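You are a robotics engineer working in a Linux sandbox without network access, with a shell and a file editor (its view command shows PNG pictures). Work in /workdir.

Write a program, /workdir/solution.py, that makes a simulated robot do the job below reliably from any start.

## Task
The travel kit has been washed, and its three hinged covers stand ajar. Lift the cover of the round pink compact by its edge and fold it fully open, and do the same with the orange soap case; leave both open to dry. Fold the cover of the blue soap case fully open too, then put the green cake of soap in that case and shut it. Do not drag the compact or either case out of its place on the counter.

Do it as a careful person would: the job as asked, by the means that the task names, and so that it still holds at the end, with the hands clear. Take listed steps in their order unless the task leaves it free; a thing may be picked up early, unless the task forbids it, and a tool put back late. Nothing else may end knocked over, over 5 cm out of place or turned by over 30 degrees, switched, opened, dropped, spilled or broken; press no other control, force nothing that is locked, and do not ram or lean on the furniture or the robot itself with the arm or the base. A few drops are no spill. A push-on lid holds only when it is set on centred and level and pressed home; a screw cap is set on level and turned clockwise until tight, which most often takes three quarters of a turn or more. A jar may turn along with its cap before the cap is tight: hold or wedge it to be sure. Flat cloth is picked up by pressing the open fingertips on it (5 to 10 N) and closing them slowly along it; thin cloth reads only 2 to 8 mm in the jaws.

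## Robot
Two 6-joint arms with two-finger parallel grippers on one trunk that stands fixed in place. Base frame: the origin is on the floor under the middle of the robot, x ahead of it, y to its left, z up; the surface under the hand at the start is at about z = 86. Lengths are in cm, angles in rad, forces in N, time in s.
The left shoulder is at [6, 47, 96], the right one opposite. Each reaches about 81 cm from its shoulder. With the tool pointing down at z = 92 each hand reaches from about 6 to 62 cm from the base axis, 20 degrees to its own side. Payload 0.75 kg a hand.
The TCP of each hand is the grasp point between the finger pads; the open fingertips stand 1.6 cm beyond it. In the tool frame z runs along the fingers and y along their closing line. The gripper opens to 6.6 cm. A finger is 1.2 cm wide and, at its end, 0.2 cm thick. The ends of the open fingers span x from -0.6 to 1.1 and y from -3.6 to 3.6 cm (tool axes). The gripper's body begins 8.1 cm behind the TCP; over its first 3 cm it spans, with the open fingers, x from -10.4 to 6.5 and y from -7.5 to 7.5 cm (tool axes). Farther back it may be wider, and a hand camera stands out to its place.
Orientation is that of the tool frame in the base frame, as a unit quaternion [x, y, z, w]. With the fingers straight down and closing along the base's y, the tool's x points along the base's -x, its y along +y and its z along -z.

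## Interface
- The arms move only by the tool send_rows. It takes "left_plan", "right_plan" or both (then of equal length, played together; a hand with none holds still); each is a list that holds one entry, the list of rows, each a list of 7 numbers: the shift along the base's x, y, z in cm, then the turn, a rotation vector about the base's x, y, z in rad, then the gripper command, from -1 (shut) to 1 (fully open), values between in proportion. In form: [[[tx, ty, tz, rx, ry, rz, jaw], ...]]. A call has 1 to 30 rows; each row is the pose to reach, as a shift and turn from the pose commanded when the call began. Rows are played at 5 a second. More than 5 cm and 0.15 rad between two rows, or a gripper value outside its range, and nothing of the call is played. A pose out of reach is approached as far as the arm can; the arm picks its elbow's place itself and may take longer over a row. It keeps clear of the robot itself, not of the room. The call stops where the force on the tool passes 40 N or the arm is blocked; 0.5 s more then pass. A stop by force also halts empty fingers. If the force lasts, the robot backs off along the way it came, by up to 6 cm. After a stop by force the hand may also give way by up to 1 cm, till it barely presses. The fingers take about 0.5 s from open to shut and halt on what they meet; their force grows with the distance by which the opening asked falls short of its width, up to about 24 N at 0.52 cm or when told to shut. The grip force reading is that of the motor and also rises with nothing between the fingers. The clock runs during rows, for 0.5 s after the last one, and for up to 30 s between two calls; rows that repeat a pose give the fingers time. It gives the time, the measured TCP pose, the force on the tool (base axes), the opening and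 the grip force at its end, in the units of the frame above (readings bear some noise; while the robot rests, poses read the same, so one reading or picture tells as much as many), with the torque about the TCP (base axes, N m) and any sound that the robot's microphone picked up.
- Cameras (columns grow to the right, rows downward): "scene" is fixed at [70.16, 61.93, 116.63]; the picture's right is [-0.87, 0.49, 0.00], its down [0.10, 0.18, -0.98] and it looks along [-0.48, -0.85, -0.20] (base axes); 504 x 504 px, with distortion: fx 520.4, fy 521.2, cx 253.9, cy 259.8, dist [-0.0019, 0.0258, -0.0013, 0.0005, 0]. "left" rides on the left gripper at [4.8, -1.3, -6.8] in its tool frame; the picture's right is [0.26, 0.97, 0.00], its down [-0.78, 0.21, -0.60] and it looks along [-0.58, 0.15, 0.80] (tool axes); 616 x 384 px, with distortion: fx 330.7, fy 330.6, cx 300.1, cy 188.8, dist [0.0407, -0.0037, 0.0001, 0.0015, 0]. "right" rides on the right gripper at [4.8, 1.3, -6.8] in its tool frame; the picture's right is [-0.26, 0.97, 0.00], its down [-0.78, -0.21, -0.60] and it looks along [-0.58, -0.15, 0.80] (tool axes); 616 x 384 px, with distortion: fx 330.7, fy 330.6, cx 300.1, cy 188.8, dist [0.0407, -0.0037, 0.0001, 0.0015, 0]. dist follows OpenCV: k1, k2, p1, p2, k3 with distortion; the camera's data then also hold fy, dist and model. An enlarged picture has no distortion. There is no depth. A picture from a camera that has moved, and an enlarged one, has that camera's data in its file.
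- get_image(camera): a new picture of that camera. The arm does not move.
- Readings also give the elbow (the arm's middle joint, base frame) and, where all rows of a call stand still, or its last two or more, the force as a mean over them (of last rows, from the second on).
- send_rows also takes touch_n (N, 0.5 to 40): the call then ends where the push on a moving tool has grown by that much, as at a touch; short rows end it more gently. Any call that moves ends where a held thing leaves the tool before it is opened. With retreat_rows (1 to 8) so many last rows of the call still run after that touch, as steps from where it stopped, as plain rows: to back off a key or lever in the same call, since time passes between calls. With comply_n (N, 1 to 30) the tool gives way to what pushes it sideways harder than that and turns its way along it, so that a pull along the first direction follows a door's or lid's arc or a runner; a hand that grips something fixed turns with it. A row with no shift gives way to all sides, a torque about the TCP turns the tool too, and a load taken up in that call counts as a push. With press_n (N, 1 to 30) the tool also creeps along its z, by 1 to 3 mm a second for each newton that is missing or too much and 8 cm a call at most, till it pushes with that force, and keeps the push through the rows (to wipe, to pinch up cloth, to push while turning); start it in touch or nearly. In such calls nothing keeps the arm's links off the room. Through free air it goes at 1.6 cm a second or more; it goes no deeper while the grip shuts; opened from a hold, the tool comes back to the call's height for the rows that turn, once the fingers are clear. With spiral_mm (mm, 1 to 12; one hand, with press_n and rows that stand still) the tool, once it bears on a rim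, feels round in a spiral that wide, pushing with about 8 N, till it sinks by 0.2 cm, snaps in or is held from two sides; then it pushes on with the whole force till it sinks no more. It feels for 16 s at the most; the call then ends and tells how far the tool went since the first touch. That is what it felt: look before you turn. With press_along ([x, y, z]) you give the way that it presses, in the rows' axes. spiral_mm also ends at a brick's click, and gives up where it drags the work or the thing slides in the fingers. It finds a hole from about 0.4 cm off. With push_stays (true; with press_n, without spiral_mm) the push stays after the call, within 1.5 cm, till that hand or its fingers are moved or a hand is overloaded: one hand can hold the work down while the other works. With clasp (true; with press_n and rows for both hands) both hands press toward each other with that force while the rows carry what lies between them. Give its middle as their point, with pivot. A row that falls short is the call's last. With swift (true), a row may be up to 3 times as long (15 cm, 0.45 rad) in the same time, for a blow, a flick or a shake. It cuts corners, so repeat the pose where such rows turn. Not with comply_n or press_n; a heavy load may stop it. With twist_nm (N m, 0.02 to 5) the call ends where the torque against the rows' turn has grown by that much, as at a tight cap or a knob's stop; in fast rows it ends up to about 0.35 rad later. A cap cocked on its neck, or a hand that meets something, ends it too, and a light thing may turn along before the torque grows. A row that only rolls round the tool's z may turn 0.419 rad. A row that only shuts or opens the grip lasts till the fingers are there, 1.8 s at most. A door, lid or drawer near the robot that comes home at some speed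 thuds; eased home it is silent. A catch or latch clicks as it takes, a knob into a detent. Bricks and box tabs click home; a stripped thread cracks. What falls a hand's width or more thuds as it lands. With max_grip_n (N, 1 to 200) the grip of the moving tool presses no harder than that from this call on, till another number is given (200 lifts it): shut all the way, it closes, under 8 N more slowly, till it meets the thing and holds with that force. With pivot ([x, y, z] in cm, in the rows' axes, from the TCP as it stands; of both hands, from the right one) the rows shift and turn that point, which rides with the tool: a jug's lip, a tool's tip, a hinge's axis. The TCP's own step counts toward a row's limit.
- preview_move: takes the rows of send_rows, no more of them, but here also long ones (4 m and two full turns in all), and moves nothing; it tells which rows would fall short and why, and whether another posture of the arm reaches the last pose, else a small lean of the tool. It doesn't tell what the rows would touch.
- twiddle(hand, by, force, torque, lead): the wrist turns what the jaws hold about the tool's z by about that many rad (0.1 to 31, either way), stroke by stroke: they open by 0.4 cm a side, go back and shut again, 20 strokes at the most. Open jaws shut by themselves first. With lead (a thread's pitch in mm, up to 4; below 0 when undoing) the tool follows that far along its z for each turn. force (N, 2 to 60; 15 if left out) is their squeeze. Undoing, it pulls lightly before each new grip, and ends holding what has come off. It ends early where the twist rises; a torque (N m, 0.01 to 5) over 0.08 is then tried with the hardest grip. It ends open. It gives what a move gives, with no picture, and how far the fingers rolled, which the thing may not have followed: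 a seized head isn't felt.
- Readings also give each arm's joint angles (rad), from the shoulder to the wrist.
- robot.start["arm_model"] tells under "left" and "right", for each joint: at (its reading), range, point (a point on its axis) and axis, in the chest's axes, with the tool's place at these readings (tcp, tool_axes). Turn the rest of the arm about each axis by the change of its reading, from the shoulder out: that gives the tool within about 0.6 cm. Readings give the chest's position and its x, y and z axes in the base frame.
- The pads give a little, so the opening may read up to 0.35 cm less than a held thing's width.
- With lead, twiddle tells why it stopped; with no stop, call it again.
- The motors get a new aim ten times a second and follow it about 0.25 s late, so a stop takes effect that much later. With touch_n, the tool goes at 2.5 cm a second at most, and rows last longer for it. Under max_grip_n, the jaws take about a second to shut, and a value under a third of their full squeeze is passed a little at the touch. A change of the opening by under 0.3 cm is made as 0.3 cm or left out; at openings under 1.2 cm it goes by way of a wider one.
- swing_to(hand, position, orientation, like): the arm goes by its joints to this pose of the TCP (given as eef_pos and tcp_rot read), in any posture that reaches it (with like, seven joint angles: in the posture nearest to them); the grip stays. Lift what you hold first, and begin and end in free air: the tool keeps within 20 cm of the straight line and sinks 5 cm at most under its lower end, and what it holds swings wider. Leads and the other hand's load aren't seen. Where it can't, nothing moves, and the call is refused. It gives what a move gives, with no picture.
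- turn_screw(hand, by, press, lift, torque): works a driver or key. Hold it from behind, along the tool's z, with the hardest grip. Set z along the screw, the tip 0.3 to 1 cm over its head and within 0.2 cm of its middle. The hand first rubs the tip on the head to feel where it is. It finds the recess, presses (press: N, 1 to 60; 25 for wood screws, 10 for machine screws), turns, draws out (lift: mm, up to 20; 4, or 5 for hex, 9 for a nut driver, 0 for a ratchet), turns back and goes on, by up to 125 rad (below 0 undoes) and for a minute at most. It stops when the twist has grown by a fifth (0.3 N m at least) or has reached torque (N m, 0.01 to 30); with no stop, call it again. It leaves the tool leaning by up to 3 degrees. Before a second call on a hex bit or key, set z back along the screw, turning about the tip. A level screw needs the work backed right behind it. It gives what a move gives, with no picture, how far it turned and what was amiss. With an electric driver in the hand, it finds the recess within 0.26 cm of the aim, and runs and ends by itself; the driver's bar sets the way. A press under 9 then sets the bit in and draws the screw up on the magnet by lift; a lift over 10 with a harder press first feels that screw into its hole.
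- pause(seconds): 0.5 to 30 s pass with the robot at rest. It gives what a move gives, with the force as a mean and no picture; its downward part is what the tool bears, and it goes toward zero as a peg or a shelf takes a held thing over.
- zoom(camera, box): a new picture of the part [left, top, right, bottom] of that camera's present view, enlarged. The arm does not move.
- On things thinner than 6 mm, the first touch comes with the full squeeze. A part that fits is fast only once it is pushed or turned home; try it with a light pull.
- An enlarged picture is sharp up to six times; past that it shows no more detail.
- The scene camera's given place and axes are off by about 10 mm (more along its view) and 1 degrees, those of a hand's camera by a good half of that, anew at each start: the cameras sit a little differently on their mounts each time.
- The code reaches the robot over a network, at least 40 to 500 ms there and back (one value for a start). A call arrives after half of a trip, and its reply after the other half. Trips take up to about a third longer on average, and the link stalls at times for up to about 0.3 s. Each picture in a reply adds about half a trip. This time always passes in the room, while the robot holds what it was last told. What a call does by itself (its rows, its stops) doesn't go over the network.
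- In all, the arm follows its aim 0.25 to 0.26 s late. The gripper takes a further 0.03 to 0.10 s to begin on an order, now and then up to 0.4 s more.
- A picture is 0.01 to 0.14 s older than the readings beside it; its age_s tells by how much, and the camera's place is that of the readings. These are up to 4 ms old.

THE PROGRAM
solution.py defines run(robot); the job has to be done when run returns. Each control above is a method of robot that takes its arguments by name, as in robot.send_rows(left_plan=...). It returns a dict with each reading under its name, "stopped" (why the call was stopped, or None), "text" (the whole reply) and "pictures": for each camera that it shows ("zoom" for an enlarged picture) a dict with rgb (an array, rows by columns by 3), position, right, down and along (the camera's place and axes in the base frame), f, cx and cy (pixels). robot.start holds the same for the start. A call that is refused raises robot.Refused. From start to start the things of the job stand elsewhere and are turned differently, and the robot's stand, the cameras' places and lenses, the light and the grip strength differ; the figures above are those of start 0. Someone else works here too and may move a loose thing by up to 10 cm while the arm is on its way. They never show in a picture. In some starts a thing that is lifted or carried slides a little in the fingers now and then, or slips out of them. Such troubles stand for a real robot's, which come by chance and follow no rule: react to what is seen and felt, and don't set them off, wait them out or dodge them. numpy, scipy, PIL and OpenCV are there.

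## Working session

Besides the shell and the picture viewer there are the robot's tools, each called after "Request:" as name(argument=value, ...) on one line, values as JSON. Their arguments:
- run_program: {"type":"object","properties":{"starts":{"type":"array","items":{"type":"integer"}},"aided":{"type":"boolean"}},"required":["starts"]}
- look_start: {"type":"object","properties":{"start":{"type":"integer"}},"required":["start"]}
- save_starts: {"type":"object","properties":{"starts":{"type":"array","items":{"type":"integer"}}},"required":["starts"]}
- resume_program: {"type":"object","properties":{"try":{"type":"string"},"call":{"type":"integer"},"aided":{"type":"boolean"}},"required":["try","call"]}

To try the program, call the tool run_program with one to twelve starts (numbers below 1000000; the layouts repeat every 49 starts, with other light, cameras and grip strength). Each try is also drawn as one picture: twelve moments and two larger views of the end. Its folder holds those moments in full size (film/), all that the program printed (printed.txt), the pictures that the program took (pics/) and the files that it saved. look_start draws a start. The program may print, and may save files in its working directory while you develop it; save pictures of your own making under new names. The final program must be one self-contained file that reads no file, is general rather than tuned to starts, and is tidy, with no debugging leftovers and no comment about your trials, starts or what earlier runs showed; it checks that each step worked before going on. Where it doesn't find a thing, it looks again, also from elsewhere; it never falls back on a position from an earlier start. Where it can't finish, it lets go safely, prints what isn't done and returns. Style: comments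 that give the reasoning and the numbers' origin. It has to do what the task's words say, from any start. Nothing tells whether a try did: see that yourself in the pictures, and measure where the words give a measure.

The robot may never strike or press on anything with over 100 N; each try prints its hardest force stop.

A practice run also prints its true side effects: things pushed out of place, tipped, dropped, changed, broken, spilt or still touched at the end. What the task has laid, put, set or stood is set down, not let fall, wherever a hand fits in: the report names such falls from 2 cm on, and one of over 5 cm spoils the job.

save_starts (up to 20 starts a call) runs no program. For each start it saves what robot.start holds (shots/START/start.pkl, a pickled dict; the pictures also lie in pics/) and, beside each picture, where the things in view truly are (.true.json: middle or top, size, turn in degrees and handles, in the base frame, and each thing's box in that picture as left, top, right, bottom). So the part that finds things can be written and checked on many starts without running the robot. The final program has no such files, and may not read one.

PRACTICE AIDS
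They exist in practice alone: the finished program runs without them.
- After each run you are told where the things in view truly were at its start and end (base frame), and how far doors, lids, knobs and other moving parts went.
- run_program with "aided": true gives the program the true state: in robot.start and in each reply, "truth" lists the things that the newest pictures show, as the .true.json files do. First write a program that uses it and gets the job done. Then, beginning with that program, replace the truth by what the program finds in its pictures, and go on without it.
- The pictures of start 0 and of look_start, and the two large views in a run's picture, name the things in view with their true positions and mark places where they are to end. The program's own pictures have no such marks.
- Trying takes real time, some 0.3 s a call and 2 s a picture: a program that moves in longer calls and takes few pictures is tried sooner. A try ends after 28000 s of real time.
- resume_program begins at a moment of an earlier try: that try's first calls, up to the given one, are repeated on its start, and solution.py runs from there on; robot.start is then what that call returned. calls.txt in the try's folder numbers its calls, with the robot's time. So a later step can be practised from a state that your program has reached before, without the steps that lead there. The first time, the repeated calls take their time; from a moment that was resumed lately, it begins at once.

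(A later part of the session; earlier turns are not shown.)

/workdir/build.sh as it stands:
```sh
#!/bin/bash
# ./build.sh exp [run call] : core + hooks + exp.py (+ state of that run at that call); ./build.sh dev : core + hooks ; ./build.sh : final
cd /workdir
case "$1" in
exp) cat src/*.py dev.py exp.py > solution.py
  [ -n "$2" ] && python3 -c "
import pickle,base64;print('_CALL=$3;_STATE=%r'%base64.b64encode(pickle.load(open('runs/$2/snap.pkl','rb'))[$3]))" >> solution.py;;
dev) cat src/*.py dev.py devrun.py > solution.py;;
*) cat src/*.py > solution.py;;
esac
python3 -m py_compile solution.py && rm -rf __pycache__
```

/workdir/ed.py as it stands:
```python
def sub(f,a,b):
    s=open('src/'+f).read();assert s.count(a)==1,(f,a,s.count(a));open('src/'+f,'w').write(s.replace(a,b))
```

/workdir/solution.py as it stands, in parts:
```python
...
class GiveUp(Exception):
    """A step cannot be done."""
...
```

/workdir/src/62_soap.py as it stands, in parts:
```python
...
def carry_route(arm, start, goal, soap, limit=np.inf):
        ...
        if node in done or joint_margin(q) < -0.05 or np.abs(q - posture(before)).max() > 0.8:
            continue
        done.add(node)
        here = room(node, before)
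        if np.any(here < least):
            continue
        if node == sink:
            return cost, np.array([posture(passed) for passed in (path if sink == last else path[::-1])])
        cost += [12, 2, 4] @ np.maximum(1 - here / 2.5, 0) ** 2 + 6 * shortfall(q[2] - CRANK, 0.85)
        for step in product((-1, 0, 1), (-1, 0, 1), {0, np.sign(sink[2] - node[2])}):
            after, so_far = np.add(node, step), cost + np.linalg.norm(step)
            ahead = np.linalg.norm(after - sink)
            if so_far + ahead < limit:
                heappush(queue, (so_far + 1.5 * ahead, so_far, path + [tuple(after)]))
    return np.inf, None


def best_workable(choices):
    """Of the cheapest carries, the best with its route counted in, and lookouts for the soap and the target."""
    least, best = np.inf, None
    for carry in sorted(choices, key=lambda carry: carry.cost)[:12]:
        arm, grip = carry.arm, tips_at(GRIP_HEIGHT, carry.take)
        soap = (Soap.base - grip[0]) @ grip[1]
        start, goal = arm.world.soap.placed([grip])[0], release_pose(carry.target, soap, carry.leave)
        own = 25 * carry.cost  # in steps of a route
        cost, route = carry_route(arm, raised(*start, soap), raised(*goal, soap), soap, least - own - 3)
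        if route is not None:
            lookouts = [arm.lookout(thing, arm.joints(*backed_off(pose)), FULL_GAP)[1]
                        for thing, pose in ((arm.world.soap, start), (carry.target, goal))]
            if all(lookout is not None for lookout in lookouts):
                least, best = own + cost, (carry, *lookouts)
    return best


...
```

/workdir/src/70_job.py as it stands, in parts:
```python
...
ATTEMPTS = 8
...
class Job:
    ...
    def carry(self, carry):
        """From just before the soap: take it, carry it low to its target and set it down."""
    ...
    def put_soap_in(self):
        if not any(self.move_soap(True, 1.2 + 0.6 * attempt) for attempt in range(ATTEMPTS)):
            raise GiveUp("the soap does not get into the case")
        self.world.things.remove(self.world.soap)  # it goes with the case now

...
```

```bash
cd /workdir && python - <<'E'
from ed import sub
sub('70_job.py','for attempt in range(ATTEMPTS)):\n            raise GiveUp("the soap does not get','for attempt in range(2 * ATTEMPTS)):\n            raise GiveUp("the soap does not get')
sub('62_soap.py','''        cost += [12, 2, 4] @''','''        # Less room than 2.5 cm costs as much as a detour of so many steps; so does a stretched arm.
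        cost += [12, 2, 4] @''')
sub('62_soap.py','''            if so_far + ahead < limit:
''','''            if so_far + ahead < limit:  # the way ahead counts 1.5 times: a near-best route is found much sooner
''')
sub('62_soap.py','''        own = 25 * carry.cost  # in steps of a route
''','''        own = 25 * carry.cost  # in steps of a route; a further carry has to be better by 3 of them
''')
E
./build.sh; sed -n '/^def carry_route/,/^def cheapest/p' solution.py; cp solution.py solution_060.py
```

```text
def carry_route(arm, start, goal, soap, limit=np.inf):
    """The cost and the postures of a way that carries the soap between two poses, low and round the open
    covers: soap that slipped over a cover would tip its case. An A* search in steps of 2 cm and 0.2 rad."""
    world, way, swing = arm.world, goal[0] - start[0], turn_vector(goal[1] @ start[1].T)
    ends = first, last = (0, 0, 0), (int(np.linalg.norm(way) / 2) + 1, 0, int(np.linalg.norm(swing) / 0.2) + 1)
    grid = np.c_[way / last[0], 2 * unit(np.cross(UP, way + 1e-6)), np.zeros(3)]
    tools = [turn(share * swing) @ start[1] for share in np.linspace(0, 1, last[2] + 1)]
    loads = [np.vstack([soap, hand_points(RELEASE_GAP)]) @ tool.T + start[0] for tool in tools]
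    loads = [np.vstack([load[load[:, 2] < COUNTER + 12], load[::9]]) for load in loads]  # covers stand under 11 cm

    @cache
    def posture(node):
        return arm.joints(start[0] + grid @ node, tools[node[2]])

    def room(node, before):
        """From the things, from clutter, and from what the soap would fall on; here and half a step back."""
        load = np.vstack([loads[node[2]] + grid @ np.add(node, other) / 2 for other in (node, before)])
        return np.r_[world.clearance(load, [world.soap]),
                     world.clearance(load[:len(soap):4] - CARRY_HEIGHT * UP, [world.soap, world.blue])[0]]

    if joint_margin(np.array([posture(end) for end in ends])) < -0.05:
        return np.inf, None
    least = np.min([room(first, first), room(last, last), [1, 1, -np.inf]], 0) - 0.3
    source, sink = sorted(ends, key=lambda end: room(end, end)[0])  # from the tighter end, a search fails soonest
    queue, done = [(0.0, 0.0, [source])], set()
    while queue and len(done) < SEARCH_STEPS:
        _, cost, path = heappop(queue)
        node, before, q = path[-1], path[-2:][0], posture(path[-1])
        if node in done or joint_margin(q) < -0.05 or np.abs(q - posture(before)).max() > 0.8:
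            continue
        done.add(node)
        here = room(node, before)
        if np.any(here < least):
            continue
        if node == sink:
            return cost, np.array([posture(passed) for passed in (path if sink == last else path[::-1])])
        # Less room than 2.5 cm costs as much as a detour of so many steps; so does a stretched arm.
        cost += [12, 2, 4] @ np.maximum(1 - here / 2.5, 0) ** 2 + 6 * shortfall(q[2] - CRANK, 0.85)
        for step in product((-1, 0, 1), (-1, 0, 1), {0, np.sign(sink[2] - node[2])}):
            after, so_far = np.add(node, step), cost + np.linalg.norm(step)
            ahead = np.linalg.norm(after - sink)
            if so_far + ahead < limit:  # the way ahead counts 1.5 times: a near-best route is found much sooner
                heappush(queue, (so_far + 1.5 * ahead, so_far, path + [tuple(after)]))
    return np.inf, None


def best_workable(choices):
    """Of the cheapest carries, the best with its route counted in, and lookouts for the soap and the target."""
    least, best = np.inf, None
    for carry in sorted(choices, key=lambda carry: carry.cost)[:12]:
        arm, grip = carry.arm, tips_at(GRIP_HEIGHT, carry.take)
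        soap = (Soap.base - grip[0]) @ grip[1]
        start, goal = arm.world.soap.placed([grip])[0], release_pose(carry.target, soap, carry.leave)
        own = 25 * carry.cost  # in steps of a route; a further carry has to be better by 3 of them
        cost, route = carry_route(arm, raised(*start, soap), raised(*goal, soap), soap, least - own - 3)
        if route is not None:
            lookouts = [arm.lookout(thing, arm.joints(*backed_off(pose)), FULL_GAP)[1]
                        for thing, pose in ((arm.world.soap, start), (carry.target, goal))]
            if all(lookout is not None for lookout in lookouts):
                least, best = own + cost, (carry, *lookouts)
    return best


def cheapest(choices):
```

Request:
run_program(starts=[425,392,393,395,396,397,398,399])

```text
start 425: the program ran to its end; ended at 469 s after 196 calls; force stops 0; side effects: none; picture: runs/060_start425/film.png
truly, at the start (base frame, cm): compact lid middle [51.0, -20.0, 90.0], turned to 50.0 degrees (shut 0.0, open 125.0); soap case lid middle [56.3, -8.4, 91.5], turned to 29.8 degrees (shut 0.0, open 130.0); soap case lid middle [40.2, 13.0, 91.5], turned to 29.8 degrees (shut 0.0, open 130.0); cake of soap middle [31.5, -13.2, 87.3], turned -12.0 degrees; soap case middle [57.0, -8.6, 87.6], turned 72.0 degrees; soap case middle [39.5, 13.0, 87.6], turned -90.0 degrees; folded glasses middle [56.4, -67.0, 88.1], turned -85.0 degrees; silver bangle middle [57.4, -83.0, 86.6], turned 0.0 degrees; press stud middle [51.6, 21.5, 86.7], turned -96.0 degrees; press stud middle [51.5, 24.2, 86.7], turned -100.0 degrees; press stud middle [54.1, 21.6, 86.7], turned -91.0 degrees; press stud middle [51.8, 26.8, 86.7], turned -88.0 degrees; stud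 tray middle [53.9, 23.0, 86.7], turned -90.0 degrees; press stud middle [54.1, 24.4, 86.7], turned -100.0 degrees; press lever middle [67.7, 14.0, 114.3], turned to -0.0 degrees (shut 0.0, open 38.0); press stud middle [54.2, 26.9, 86.7], turned -99.0 degrees
truly, at the end (base frame, cm): compact lid middle [54.3, -20.1, 89.8], turned to 124.9 degrees (shut 0.0, open 125.0); soap case lid middle [56.4, -9.0, 89.8], turned to -0.0 degrees (shut 0.0, open 130.0); soap case lid middle [45.1, 13.3, 91.6], turned to 130.0 degrees (shut 0.0, open 130.0); cake of soap middle [56.4, -8.9, 87.7], turned 69.0 degrees; soap case middle [56.4, -9.0, 87.6], turned 69.0 degrees; measuring jug middle [59.4, -45.0, 93.2], turned -60.0 degrees; press stud middle [51.8, 26.8, 86.7], turned -88.0 degrees; press stud middle [51.5, 24.2, 86.7], turned -100.0 degrees; folded glasses middle [56.4, -67.0, 88.1], turned -85.0 degrees; press stud middle [54.1, 24.4, 86.7], turned -100.0 degrees; press stud middle [51.6, 21.5, 86.7], turned -96.0 degrees; powder compact middle [48.6, -20.0, 86.5], turned -91.0 degrees; soap case middle [39.0, 13.3, 87.6], turned -90.0 degrees
truly, parts that move: compact lid turns from 0 (shut) to 125 (open) degrees: 50 at the start, 49.9 to 125 on the way, 124.9 at the end; soap case lid turns from 0 (shut) to 130 (open) degrees: 29.8 at the start, 29.8 to 29.8 on the way, 29.8 at the end; soap case lid turns from 0 (shut) to 130 (open) degrees: 29.8 at the start, 29.8 to 29.8 on the way, 29.8 at the end; press lever turns from 0 (shut) to 38 (open) degrees: -0 at the start, -0 to -0 on the way, -0 at the end; peg jaw turns from 0 (shut) to 22 (open) degrees: -0 at the start, -0 to -0 on the way, -0 at the end; peg jaw turns from 0 (shut) to 22 (open) degrees: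 -0 at the start, -0 to -0 on the way, -0 at the end; peg jaw turns from 0 (shut) to 22 (open) degrees: -0 at the start, -0 to -0 on the way, -0 at the end; peg jaw turns from 0 (shut) to 22 (open) degrees: -0 at the start, -0 to -0 on the way, -0 at the end

start 392: the program ran to its end; ended at 409 s after 198 calls; force stops 0; side effects: none; picture: runs/060_start392/film.png
truly, at the start (base frame, cm): compact lid middle [47.8, -25.0, 90.0], turned to 50.0 degrees (shut 0.0, open 125.0); soap case lid middle [57.1, -5.5, 91.5], turned to 29.8 degrees (shut 0.0, open 130.0); soap case lid middle [37.0, 8.0, 91.5], turned to 29.8 degrees (shut 0.0, open 130.0); cake of soap middle [37.7, -12.3, 87.3], turned 107.0 degrees; soap case middle [56.8, -6.1, 87.6], turned -30.0 degrees; soap case middle [36.3, 8.0, 87.6], turned -90.0 degrees; powder compact middle [46.3, -25.0, 86.5], turned -90.0 degrees; press stud middle [56.6, 16.5, 86.7], turned -96.0 degrees; press stud middle [56.5, 19.2, 86.7], turned -100.0 degrees; press stud middle [56.8, 21.8, 86.7], turned -88.0 degrees; press stud middle [59.1, 16.6, 86.7], turned -91.0 degrees; stud tray middle [58.9, 18.0, 86.7], turned -90.0 degrees; press stud middle [59.1, 19.4, 86.7], turned -100.0 degrees; press stud middle [59.2, 21.9, 86.7], turned -99.0 degrees; tailor chalk middle [54.9, 30.9, 86.3], turned 20.0 degrees; measuring jug middle [56.2, -50.0, 93.2], turned -60.0 degrees
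truly, at the end (base frame, cm): compact lid middle [51.9, -24.9, 89.8], turned to 124.9 degrees (shut 0.0, open 125.0); soap case lid middle [56.6, -6.2, 89.8], turned to -0.0 degrees (shut 0.0, open 130.0); soap case lid middle [42.2, 8.1, 91.6], turned to 130.0 degrees (shut 0.0, open 130.0); cake of soap middle [56.8, -5.8, 87.7], turned 150.0 degrees; soap case middle [56.6, -6.2, 87.6], turned -30.0 degrees; measuring jug middle [56.2, -50.0, 93.2], turned -60.0 degrees; powder compact middle [46.2, -24.9, 86.5], turned -89.0 degrees; tailor chalk middle [54.9, 30.9, 86.3], turned 20.0 degrees; folded glasses middle [53.2, -72.0, 88.1], turned -85.0 degrees
truly, parts that move: compact lid turns from 0 (shut) to 125 (open) degrees: 50 at the start, 49.9 to 125 on the way, 124.9 at the end; soap case lid turns from 0 (shut) to 130 (open) degrees: 29.8 at the start, 29.8 to 29.8 on the way, 29.8 at the end; soap case lid turns from 0 (shut) to 130 (open) degrees: 29.8 at the start, 29.8 to 29.8 on the way, 29.8 at the end; platform top drawer slides from 0 (shut) to 346 (open) mm: 0 at the start, 0 to 0 on the way, 0 at the end; platform third drawer slides from 0 (shut) to 346 (open) mm: 0 at the start, 0 to 0 on the way, 0 at the end; soap case lid turns from 0 (shut) to 130 (open) degrees: 29.8 at the start, 29.8 to 29.8 on the way, 29.8 at the end; soap case lid turns from 0 (shut) to 130 (open) degrees: 50.7 at the start, 50.7 to 130 on the way, 130 at the end; soap case lid turns from 0 (shut) to 130 (open) degrees: 61 at the start, 61 to 61 on the way, 61 at the end

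start 393: the program ran to its end; ended at 387 s after 192 calls; force stops 0; side effects: none; picture: runs/060_start393/film.png
truly, at the start (base frame, cm): compact lid middle [54.0, -15.0, 90.0], turned to 50.0 degrees (shut 0.0, open 125.0); soap case lid middle [56.9, 3.4, 91.5], turned to 29.8 degrees (shut 0.0, open 130.0); soap case lid middle [43.2, 18.0, 91.5], turned to 29.8 degrees (shut 0.0, open 130.0); cake of soap middle [40.5, -13.4, 87.3], turned 13.0 degrees; soap case middle [56.5, 4.0, 87.6], turned -142.0 degrees; soap case middle [42.5, 18.0, 87.6], turned -90.0 degrees; folded glasses middle [59.4, -62.0, 88.1], turned -85.0 degrees; silver bangle middle [60.4, -78.0, 86.6], turned 0.0 degrees; press stud middle [51.6, 26.5, 86.7], turned -96.0 degrees; press stud middle [51.5, 29.2, 86.7], turned -100.0 degrees; press stud middle [54.1, 26.6, 86.7], turned -91.0 degrees; stud tray middle [53.9, 28.0, 86.7], turned -90.0 degrees; press stud middle [51.8, 31.8, 86.7], turned -88.0 degrees; press stud middle [54.1, 29.4, 86.7], turned -100.0 degrees; press stud middle [54.2, 31.9, 86.7], turned -99.0 degrees; cleaner start button middle [67.3, -85.0, 88.6], slid to -0.0 (shut 0.0, open 0.3)
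truly, at the end (base frame, cm): compact lid middle [58.2, -14.7, 89.8], turned to 125.0 degrees (shut 0.0, open 125.0); soap case lid middle [56.3, 3.7, 89.8], turned to -0.0 degrees (shut 0.0, open 130.0); soap case lid middle [48.2, 18.2, 91.6], turned to 130.0 degrees (shut 0.0, open 130.0); cake of soap middle [56.2, 3.5, 87.7], turned 39.0 degrees; soap case middle [56.3, 3.7, 87.6], turned -140.0 degrees; measuring jug middle [62.4, -40.0, 93.2], turned -60.0 degrees; press stud middle [51.6, 26.5, 86.7], turned -96.0 degrees; soap case middle [42.2, 18.2, 87.6], turned -90.0 degrees; stud tray middle [53.9, 28.0, 86.7], turned -90.0 degrees; folded glasses middle [59.4, -62.0, 88.1], turned -85.0 degrees; press stud middle [54.1, 26.6, 86.7], turned -91.0 degrees
truly, parts that move: compact lid turns from 0 (shut) to 125 (open) degrees: 50 at the start, 49.9 to 125 on the way, 125 at the end; soap case lid turns from 0 (shut) to 130 (open) degrees: 29.8 at the start, 29.8 to 29.8 on the way, 29.8 at the end; soap case lid turns from 0 (shut) to 130 (open) degrees: 29.8 at the start, 29.8 to 29.8 on the way, 29.8 at the end; cleaner start button slides from 0 (shut) to 3 (open) mm: -0 at the start, -0 to -0 on the way, -0 at the end; press lever turns from 0 (shut) to 38 (open) degrees: -0 at the start, -0 to -0 on the way, -0 at the end; platform top drawer slides from 0 (shut) to 346 (open) mm: 0 at the start, 0 to 0 on the way, 0 at the end; peg jaw turns from 0 (shut) to 22 (open) degrees: -0 at the start, -0 to -0 on the way, -0 at the end; press ram slides from 0 (shut) to 38 (open) mm: 0 at the start, 0 to 0 on the way, 0 at the end

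start 395: the program ran to its end; ended at 379 s after 190 calls; force stops 0; side effects: none; picture: runs/060_start395/film.png
truly, at the start (base frame, cm): compact lid middle [46.5, -16.3, 90.0], turned to 50.0 degrees (shut 0.0, open 125.0); soap case lid middle [49.6, 3.9, 91.5], turned to 29.8 degrees (shut 0.0, open 130.0); soap case lid middle [35.7, 16.7, 91.5], turned to 29.8 degrees (shut 0.0, open 130.0); cake of soap middle [33.6, -1.1, 87.3], turned 163.0 degrees; soap case middle [50.2, 3.5, 87.6], turned 52.0 degrees; soap case middle [35.0, 16.7, 87.6], turned -90.0 degrees; press stud middle [51.5, 19.2, 86.7], turned -100.0 degrees; press stud middle [51.6, 16.5, 86.7], turned -96.0 degrees; press stud middle [51.8, 21.8, 86.7], turned -88.0 degrees; powder compact middle [45.0, -16.3, 86.5], turned -90.0 degrees; tailor chalk middle [49.9, 30.9, 86.3], turned 20.0 degrees; press stud middle [54.1, 19.4, 86.7], turned -100.0 degrees; press stud middle [54.1, 16.6, 86.7], turned -91.0 degrees; stud tray middle [53.9, 18.0, 86.7], turned -90.0 degrees; press stud middle [54.2, 21.9, 86.7], turned -99.0 degrees; thread spool middle [50.9, 39.0, 88.6], turned 0.0 degrees
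truly, at the end (base frame, cm): compact lid middle [50.6, -16.1, 89.8], turned to 125.0 degrees (shut 0.0, open 125.0); soap case lid middle [49.4, 3.5, 89.8], turned to -0.0 degrees (shut 0.0, open 130.0); soap case lid middle [40.9, 16.8, 91.6], turned to 130.0 degrees (shut 0.0, open 130.0); cake of soap middle [49.1, 3.6, 87.7], turned -135.0 degrees; soap case middle [49.4, 3.6, 87.6], turned 47.0 degrees; thimble middle [48.9, 45.0, 87.1], turned 0.0 degrees; measuring jug middle [54.9, -41.3, 93.2], turned -60.0 degrees; thread spool middle [50.9, 39.0, 88.6], turned 0.0 degrees; leather tab middle [51.9, 55.0, 86.2], turned -86.0 degrees; folded glasses middle [51.9, -63.3, 88.1], turned -85.0 degrees; tailor chalk middle [49.9, 30.9, 86.3], turned 20.0 degrees; thread spool middle [58.9, 40.0, 88.6], turned 0.0 degrees; soap case middle [34.8, 16.9, 87.6], turned -91.0 degrees; leather tab middle [58.9, 56.0, 86.2], turned -86.0 degrees; bobbin middle [58.9, 33.0, 86.6], turned 0.0 degrees; press stud middle [51.8, 21.8, 86.7], turned -88.0 degrees
truly, parts that move: compact lid turns from 0 (shut) to 125 (open) degrees: 50 at the start, 49.9 to 125 on the way, 125 at the end; soap case lid turns from 0 (shut) to 130 (open) degrees: 29.8 at the start, 29.8 to 29.8 on the way, 29.8 at the end; soap case lid turns from 0 (shut) to 130 (open) degrees: 29.8 at the start, 29.8 to 29.8 on the way, 29.8 at the end; platform top drawer slides from 0 (shut) to 346 (open) mm: 0 at the start, 0 to 0 on the way, 0 at the end; peg jaw turns from 0 (shut) to 22 (open) degrees: -0 at the start, -0 to -0 on the way, -0 at the end; soap case lid turns from 0 (shut) to 130 (open) degrees: 50.5 at the start, 50.5 to 50.5 on the way, 50.5 at the end; soap case lid turns from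 0 (shut) to 130 (open) degrees: 53.7 at the start, 53.7 to 60.9 on the way, 60.8 at the end; soap case lid turns from 0 (shut) to 130 (open) degrees: 60.8 at the start, 60.8 to 60.8 on the way, 60.8 at the end

start 396: the program ran to its end; ended at 418 s after 189 calls; force stops 0; side effects: none; picture: runs/060_start396/film.png
truly, at the start (base frame, cm): compact lid middle [46.5, -31.2, 90.0], turned to 50.0 degrees (shut 0.0, open 125.0); soap case lid middle [45.2, -13.2, 91.5], turned to 29.8 degrees (shut 0.0, open 130.0); soap case lid middle [35.7, 1.8, 91.5], turned to 29.8 degrees (shut 0.0, open 130.0); cake of soap middle [23.8, -26.8, 87.3], turned -53.0 degrees; soap case middle [45.3, -13.9, 87.6], turned 6.0 degrees; thimble middle [48.9, 45.0, 87.1], turned 0.0 degrees; thread spool middle [50.9, 39.0, 88.6], turned 0.0 degrees; powder compact middle [45.0, -31.2, 86.5], turned -90.0 degrees; leather tab middle [51.9, 55.0, 86.2], turned -86.0 degrees; thread spool middle [58.9, 40.0, 88.6], turned 0.0 degrees; tailor chalk middle [49.9, 30.9, 86.3], turned 20.0 degrees; leather tab middle [58.9, 56.0, 86.2], turned -86.0 degrees; bobbin middle [58.9, 33.0, 86.6], turned 0.0 degrees; measuring jug middle [54.9, -56.2, 93.2], turned -60.0 degrees; press stud middle [51.8, 21.8, 86.7], turned -88.0 degrees; press stud middle [54.2, 21.9, 86.7], turned -99.0 degrees
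truly, at the end (base frame, cm): compact lid middle [50.9, -31.2, 89.8], turned to 125.0 degrees (shut 0.0, open 125.0); soap case lid middle [45.1, -14.2, 89.8], turned to -0.0 degrees (shut 0.0, open 130.0); soap case lid middle [40.9, 1.8, 91.6], turned to 130.0 degrees (shut 0.0, open 130.0); cake of soap middle [44.8, -14.2, 87.7], turned 5.0 degrees; soap case middle [45.1, -14.2, 87.6], turned 6.0 degrees; measuring jug middle [54.9, -56.2, 93.2], turned -60.0 degrees; powder compact middle [45.1, -31.1, 86.5], turned -90.0 degrees; press stud middle [51.8, 21.8, 86.7], turned -88.0 degrees
truly, parts that move: compact lid turns from 0 (shut) to 125 (open) degrees: 50 at the start, 49.9 to 125 on the way, 125 at the end; soap case lid turns from 0 (shut) to 130 (open) degrees: 29.8 at the start, 29.8 to 29.8 on the way, 29.8 at the end; soap case lid turns from 0 (shut) to 130 (open) degrees: 29.8 at the start, 29.8 to 130 on the way, 130 at the end; platform top drawer slides from 0 (shut) to 346 (open) mm: 0 at the start, 0 to 0 on the way, 0 at the end; soap case lid turns from 0 (shut) to 130 (open) degrees: 29.8 at the start, 29.8 to 29.8 on the way, 29.8 at the end; soap case lid turns from 0 (shut) to 130 (open) degrees: 51 at the start, 51 to 61.1 on the way, 61.1 at the end; soap case lid turns from 0 (shut) to 130 (open) degrees: 61.1 at the start, 61.1 to 130 on the way, 130 at the end; soap case lid turns from 0 (shut) to 130 (open) degrees: 71.8 at the start, 71.8 to 71.8 on the way, 71.8 at the end

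start 397: the program ran to its end; ended at 365 s after 181 calls; force stops 0; side effects: none; picture: runs/060_start397/film.png
truly, at the start (base frame, cm): compact lid middle [46.5, -13.6, 90.0], turned to 50.0 degrees (shut 0.0, open 125.0); soap case lid middle [47.9, 2.5, 91.5], turned to 29.8 degrees (shut 0.0, open 130.0); soap case lid middle [35.7, 19.4, 91.5], turned to 29.8 degrees (shut 0.0, open 130.0); cake of soap middle [25.5, 0.4, 87.3], turned 110.0 degrees; soap case middle [47.2, 2.5, 87.6], turned -91.0 degrees; soap case middle [35.0, 19.4, 87.6], turned -90.0 degrees; powder compact middle [45.0, -13.6, 86.5], turned -90.0 degrees; press stud middle [51.6, 21.5, 86.7], turned -96.0 degrees; press stud middle [51.5, 24.2, 86.7], turned -100.0 degrees; press stud middle [51.8, 26.8, 86.7], turned -88.0 degrees; press stud middle [54.1, 21.6, 86.7], turned -91.0 degrees; stud tray middle [53.9, 23.0, 86.7], turned -90.0 degrees; press stud middle [54.1, 24.4, 86.7], turned -100.0 degrees; press stud middle [54.2, 26.9, 86.7], turned -99.0 degrees; press lever middle [67.7, 14.0, 114.3], turned to -0.0 degrees (shut 0.0, open 38.0); measuring jug middle [54.9, -38.6, 93.2], turned -60.0 degrees
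truly, at the end (base frame, cm): compact lid middle [50.7, -13.0, 89.8], turned to 125.0 degrees (shut 0.0, open 125.0); soap case lid middle [47.8, 2.6, 89.8], turned to -0.0 degrees (shut 0.0, open 130.0); soap case lid middle [40.6, 19.8, 91.6], turned to 130.0 degrees (shut 0.0, open 130.0); cake of soap middle [47.9, 2.7, 87.7], turned 89.0 degrees; soap case middle [47.8, 2.6, 87.6], turned -93.0 degrees; measuring jug middle [54.9, -38.6, 93.2], turned -60.0 degrees; folded glasses middle [51.9, -60.6, 88.1], turned -85.0 degrees; soap case middle [34.6, 19.8, 87.6], turned -90.0 degrees; press stud middle [51.8, 26.8, 86.7], turned -88.0 degrees; press stud middle [51.5, 24.2, 86.7], turned -100.0 degrees; press stud middle [54.2, 26.9, 86.7], turned -99.0 degrees; press stud middle [54.1, 24.4, 86.7], turned -100.0 degrees; press stud middle [51.6, 21.5, 86.7], turned -96.0 degrees
truly, parts that move: compact lid turns from 0 (shut) to 125 (open) degrees: 50 at the start, 49.9 to 125 on the way, 125 at the end; soap case lid turns from 0 (shut) to 130 (open) degrees: 29.8 at the start, 29.8 to 29.8 on the way, 29.8 at the end; soap case lid turns from 0 (shut) to 130 (open) degrees: 29.8 at the start, 29.8 to 29.8 on the way, 29.8 at the end; press lever turns from 0 (shut) to 38 (open) degrees: -0 at the start, -0 to -0 on the way, -0 at the end; peg jaw turns from 0 (shut) to 22 (open) degrees: -0 at the start, -0 to -0 on the way, -0 at the end; peg jaw turns from 0 (shut) to 22 (open) degrees: -0 at the start, -0 to -0 on the way, -0 at the end; peg jaw turns from 0 (shut) to 22 (open) degrees: -0 at the start, -0 to -0 on the way, -0 at the end; soap case lid turns from 0 (shut) to 130 (open) degrees: 29.8 at the start, 29.8 to 29.8 on the way, 29.8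 at the end

start 398: the program ran to its end; ended at 411 s after 184 calls; force stops 0; side effects: none; picture: runs/060_start398/film.png
truly, at the start (base frame, cm): compact lid middle [58.3, -25.0, 90.0], turned to 50.0 degrees (shut 0.0, open 125.0); soap case lid middle [59.1, -2.7, 91.5], turned to 29.8 degrees (shut 0.0, open 130.0); soap case lid middle [47.5, 8.0, 91.5], turned to 29.8 degrees (shut 0.0, open 130.0); cake of soap middle [38.7, -13.0, 87.3], turned -118.0 degrees; soap case middle [58.4, -2.6, 87.6], turned -100.0 degrees; soap case middle [46.8, 8.0, 87.6], turned -90.0 degrees; powder compact middle [56.8, -25.0, 86.5], turned -90.0 degrees; press stud middle [56.6, 16.5, 86.7], turned -96.0 degrees; press stud middle [56.5, 19.2, 86.7], turned -100.0 degrees; press stud middle [56.8, 21.8, 86.7], turned -88.0 degrees; press stud middle [59.1, 16.6, 86.7], turned -91.0 degrees; stud tray middle [58.9, 18.0, 86.7], turned -90.0 degrees; press stud middle [59.1, 19.4, 86.7], turned -100.0 degrees; press stud middle [59.2, 21.9, 86.7], turned -99.0 degrees; tailor chalk middle [54.9, 30.9, 86.3], turned 20.0 degrees; measuring jug middle [66.6, -50.0, 93.2], turned -60.0 degrees
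truly, at the end (base frame, cm): compact lid middle [62.5, -25.0, 89.8], turned to 125.0 degrees (shut 0.0, open 125.0); soap case lid middle [58.3, -2.4, 89.8], turned to -0.0 degrees (shut 0.0, open 130.0); soap case lid middle [52.7, 8.4, 91.6], turned to 130.0 degrees (shut 0.0, open 130.0); cake of soap middle [58.8, -2.6, 87.7], turned -95.0 degrees; soap case middle [58.3, -2.4, 87.6], turned -98.0 degrees; measuring jug middle [66.6, -50.0, 93.2], turned -60.0 degrees
truly, parts that move: compact lid turns from 0 (shut) to 125 (open) degrees: 50 at the start, 49.9 to 125 on the way, 125 at the end; soap case lid turns from 0 (shut) to 130 (open) degrees: 29.8 at the start, 29.8 to 29.8 on the way, 29.8 at the end; soap case lid turns from 0 (shut) to 130 (open) degrees: 29.8 at the start, 29.8 to 29.8 on the way, 29.8 at the end; press lever turns from 0 (shut) to 38 (open) degrees: -0 at the start, -0 to -0 on the way, -0 at the end; platform top drawer slides from 0 (shut) to 346 (open) mm: 0 at the start, 0 to 0 on the way, 0 at the end; peg jaw turns from 0 (shut) to 22 (open) degrees: -0 at the start, -0 to -0 on the way, -0 at the end; peg jaw turns from 0 (shut) to 22 (open) degrees: -0 at the start, -0 to -0 on the way, -0 at the end; peg jaw turns from 0 (shut) to 22 (open) degrees: -0 at the start, -0 to -0 on the way, -0 at the end

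start 399: the program ran to its end; ended at 437 s after 212 calls; force stops 0; side effects: none; picture: runs/060_start399/film.png
truly, at the start (base frame, cm): compact lid middle [51.5, -14.1, 90.0], turned to 50.0 degrees (shut 0.0, open 125.0); soap case lid middle [58.4, 1.8, 91.5], turned to 29.8 degrees (shut 0.0, open 130.0); soap case lid middle [40.7, 18.9, 91.5], turned to 29.8 degrees (shut 0.0, open 130.0); cake of soap middle [37.3, -10.5, 87.3], turned -131.0 degrees; soap case middle [57.9, 1.3, 87.6], turned -50.0 degrees; soap case middle [40.0, 18.9, 87.6], turned -90.0 degrees; folded glasses middle [56.9, -61.1, 88.1], turned -85.0 degrees; silver bangle middle [57.9, -77.1, 86.6], turned 0.0 degrees; press stud middle [56.6, 16.5, 86.7], turned -96.0 degrees; press stud middle [56.5, 19.2, 86.7], turned -100.0 degrees; press stud middle [56.8, 21.8, 86.7], turned -88.0 degrees; press stud middle [59.1, 16.6, 86.7], turned -91.0 degrees; stud tray middle [58.9, 18.0, 86.7], turned -90.0 degrees; press stud middle [59.1, 19.4, 86.7], turned -100.0 degrees; tailor chalk middle [54.9, 30.9, 86.3], turned 20.0 degrees; press stud middle [59.2, 21.9, 86.7], turned -99.0 degrees
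truly, at the end (base frame, cm): compact lid middle [55.7, -13.7, 89.8], turned to 125.0 degrees (shut 0.0, open 125.0); soap case lid middle [58.0, 2.0, 89.8], turned to -0.0 degrees (shut 0.0, open 130.0); soap case lid middle [45.9, 19.0, 91.6], turned to 130.0 degrees (shut 0.0, open 130.0); cake of soap middle [58.4, 2.4, 87.7], turned -59.0 degrees; soap case middle [58.0, 2.0, 87.6], turned -59.0 degrees; measuring jug middle [59.9, -39.1, 93.2], turned -60.0 degrees; soap case middle [39.8, 19.0, 87.6], turned -90.0 degrees; folded glasses middle [56.9, -61.1, 88.1], turned -85.0 degrees; tailor chalk middle [54.9, 30.9, 86.3], turned 20.0 degrees
truly, parts that move: compact lid turns from 0 (shut) to 125 (open) degrees: 50 at the start, 49.9 to 125 on the way, 125 at the end; soap case lid turns from 0 (shut) to 130 (open) degrees: 29.8 at the start, 29.8 to 66.1 on the way, 66.1 at the end; soap case lid turns from 0 (shut) to 130 (open) degrees: 29.8 at the start, 29.8 to 29.8 on the way, 29.8 at the end; platform top drawer slides from 0 (shut) to 346 (open) mm: 0 at the start, 0 to 0 on the way, 0 at the end; press lever turns from 0 (shut) to 38 (open) degrees: -0 at the start, -0 to -0 on the way, -0 at the end; platform third drawer slides from 0 (shut) to 346 (open) mm: 0 at the start, 0 to 0 on the way, 0 at the end; soap case lid turns from 0 (shut) to 130 (open) degrees: 29.8 at the start, 29.8 to 29.8 on the way, 29.8 at the end; soap case lid turns from 0 (shut) to 130 (open) degrees: 51.6 at the start, 51.6 to 62 on the way, 62 at the end
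```

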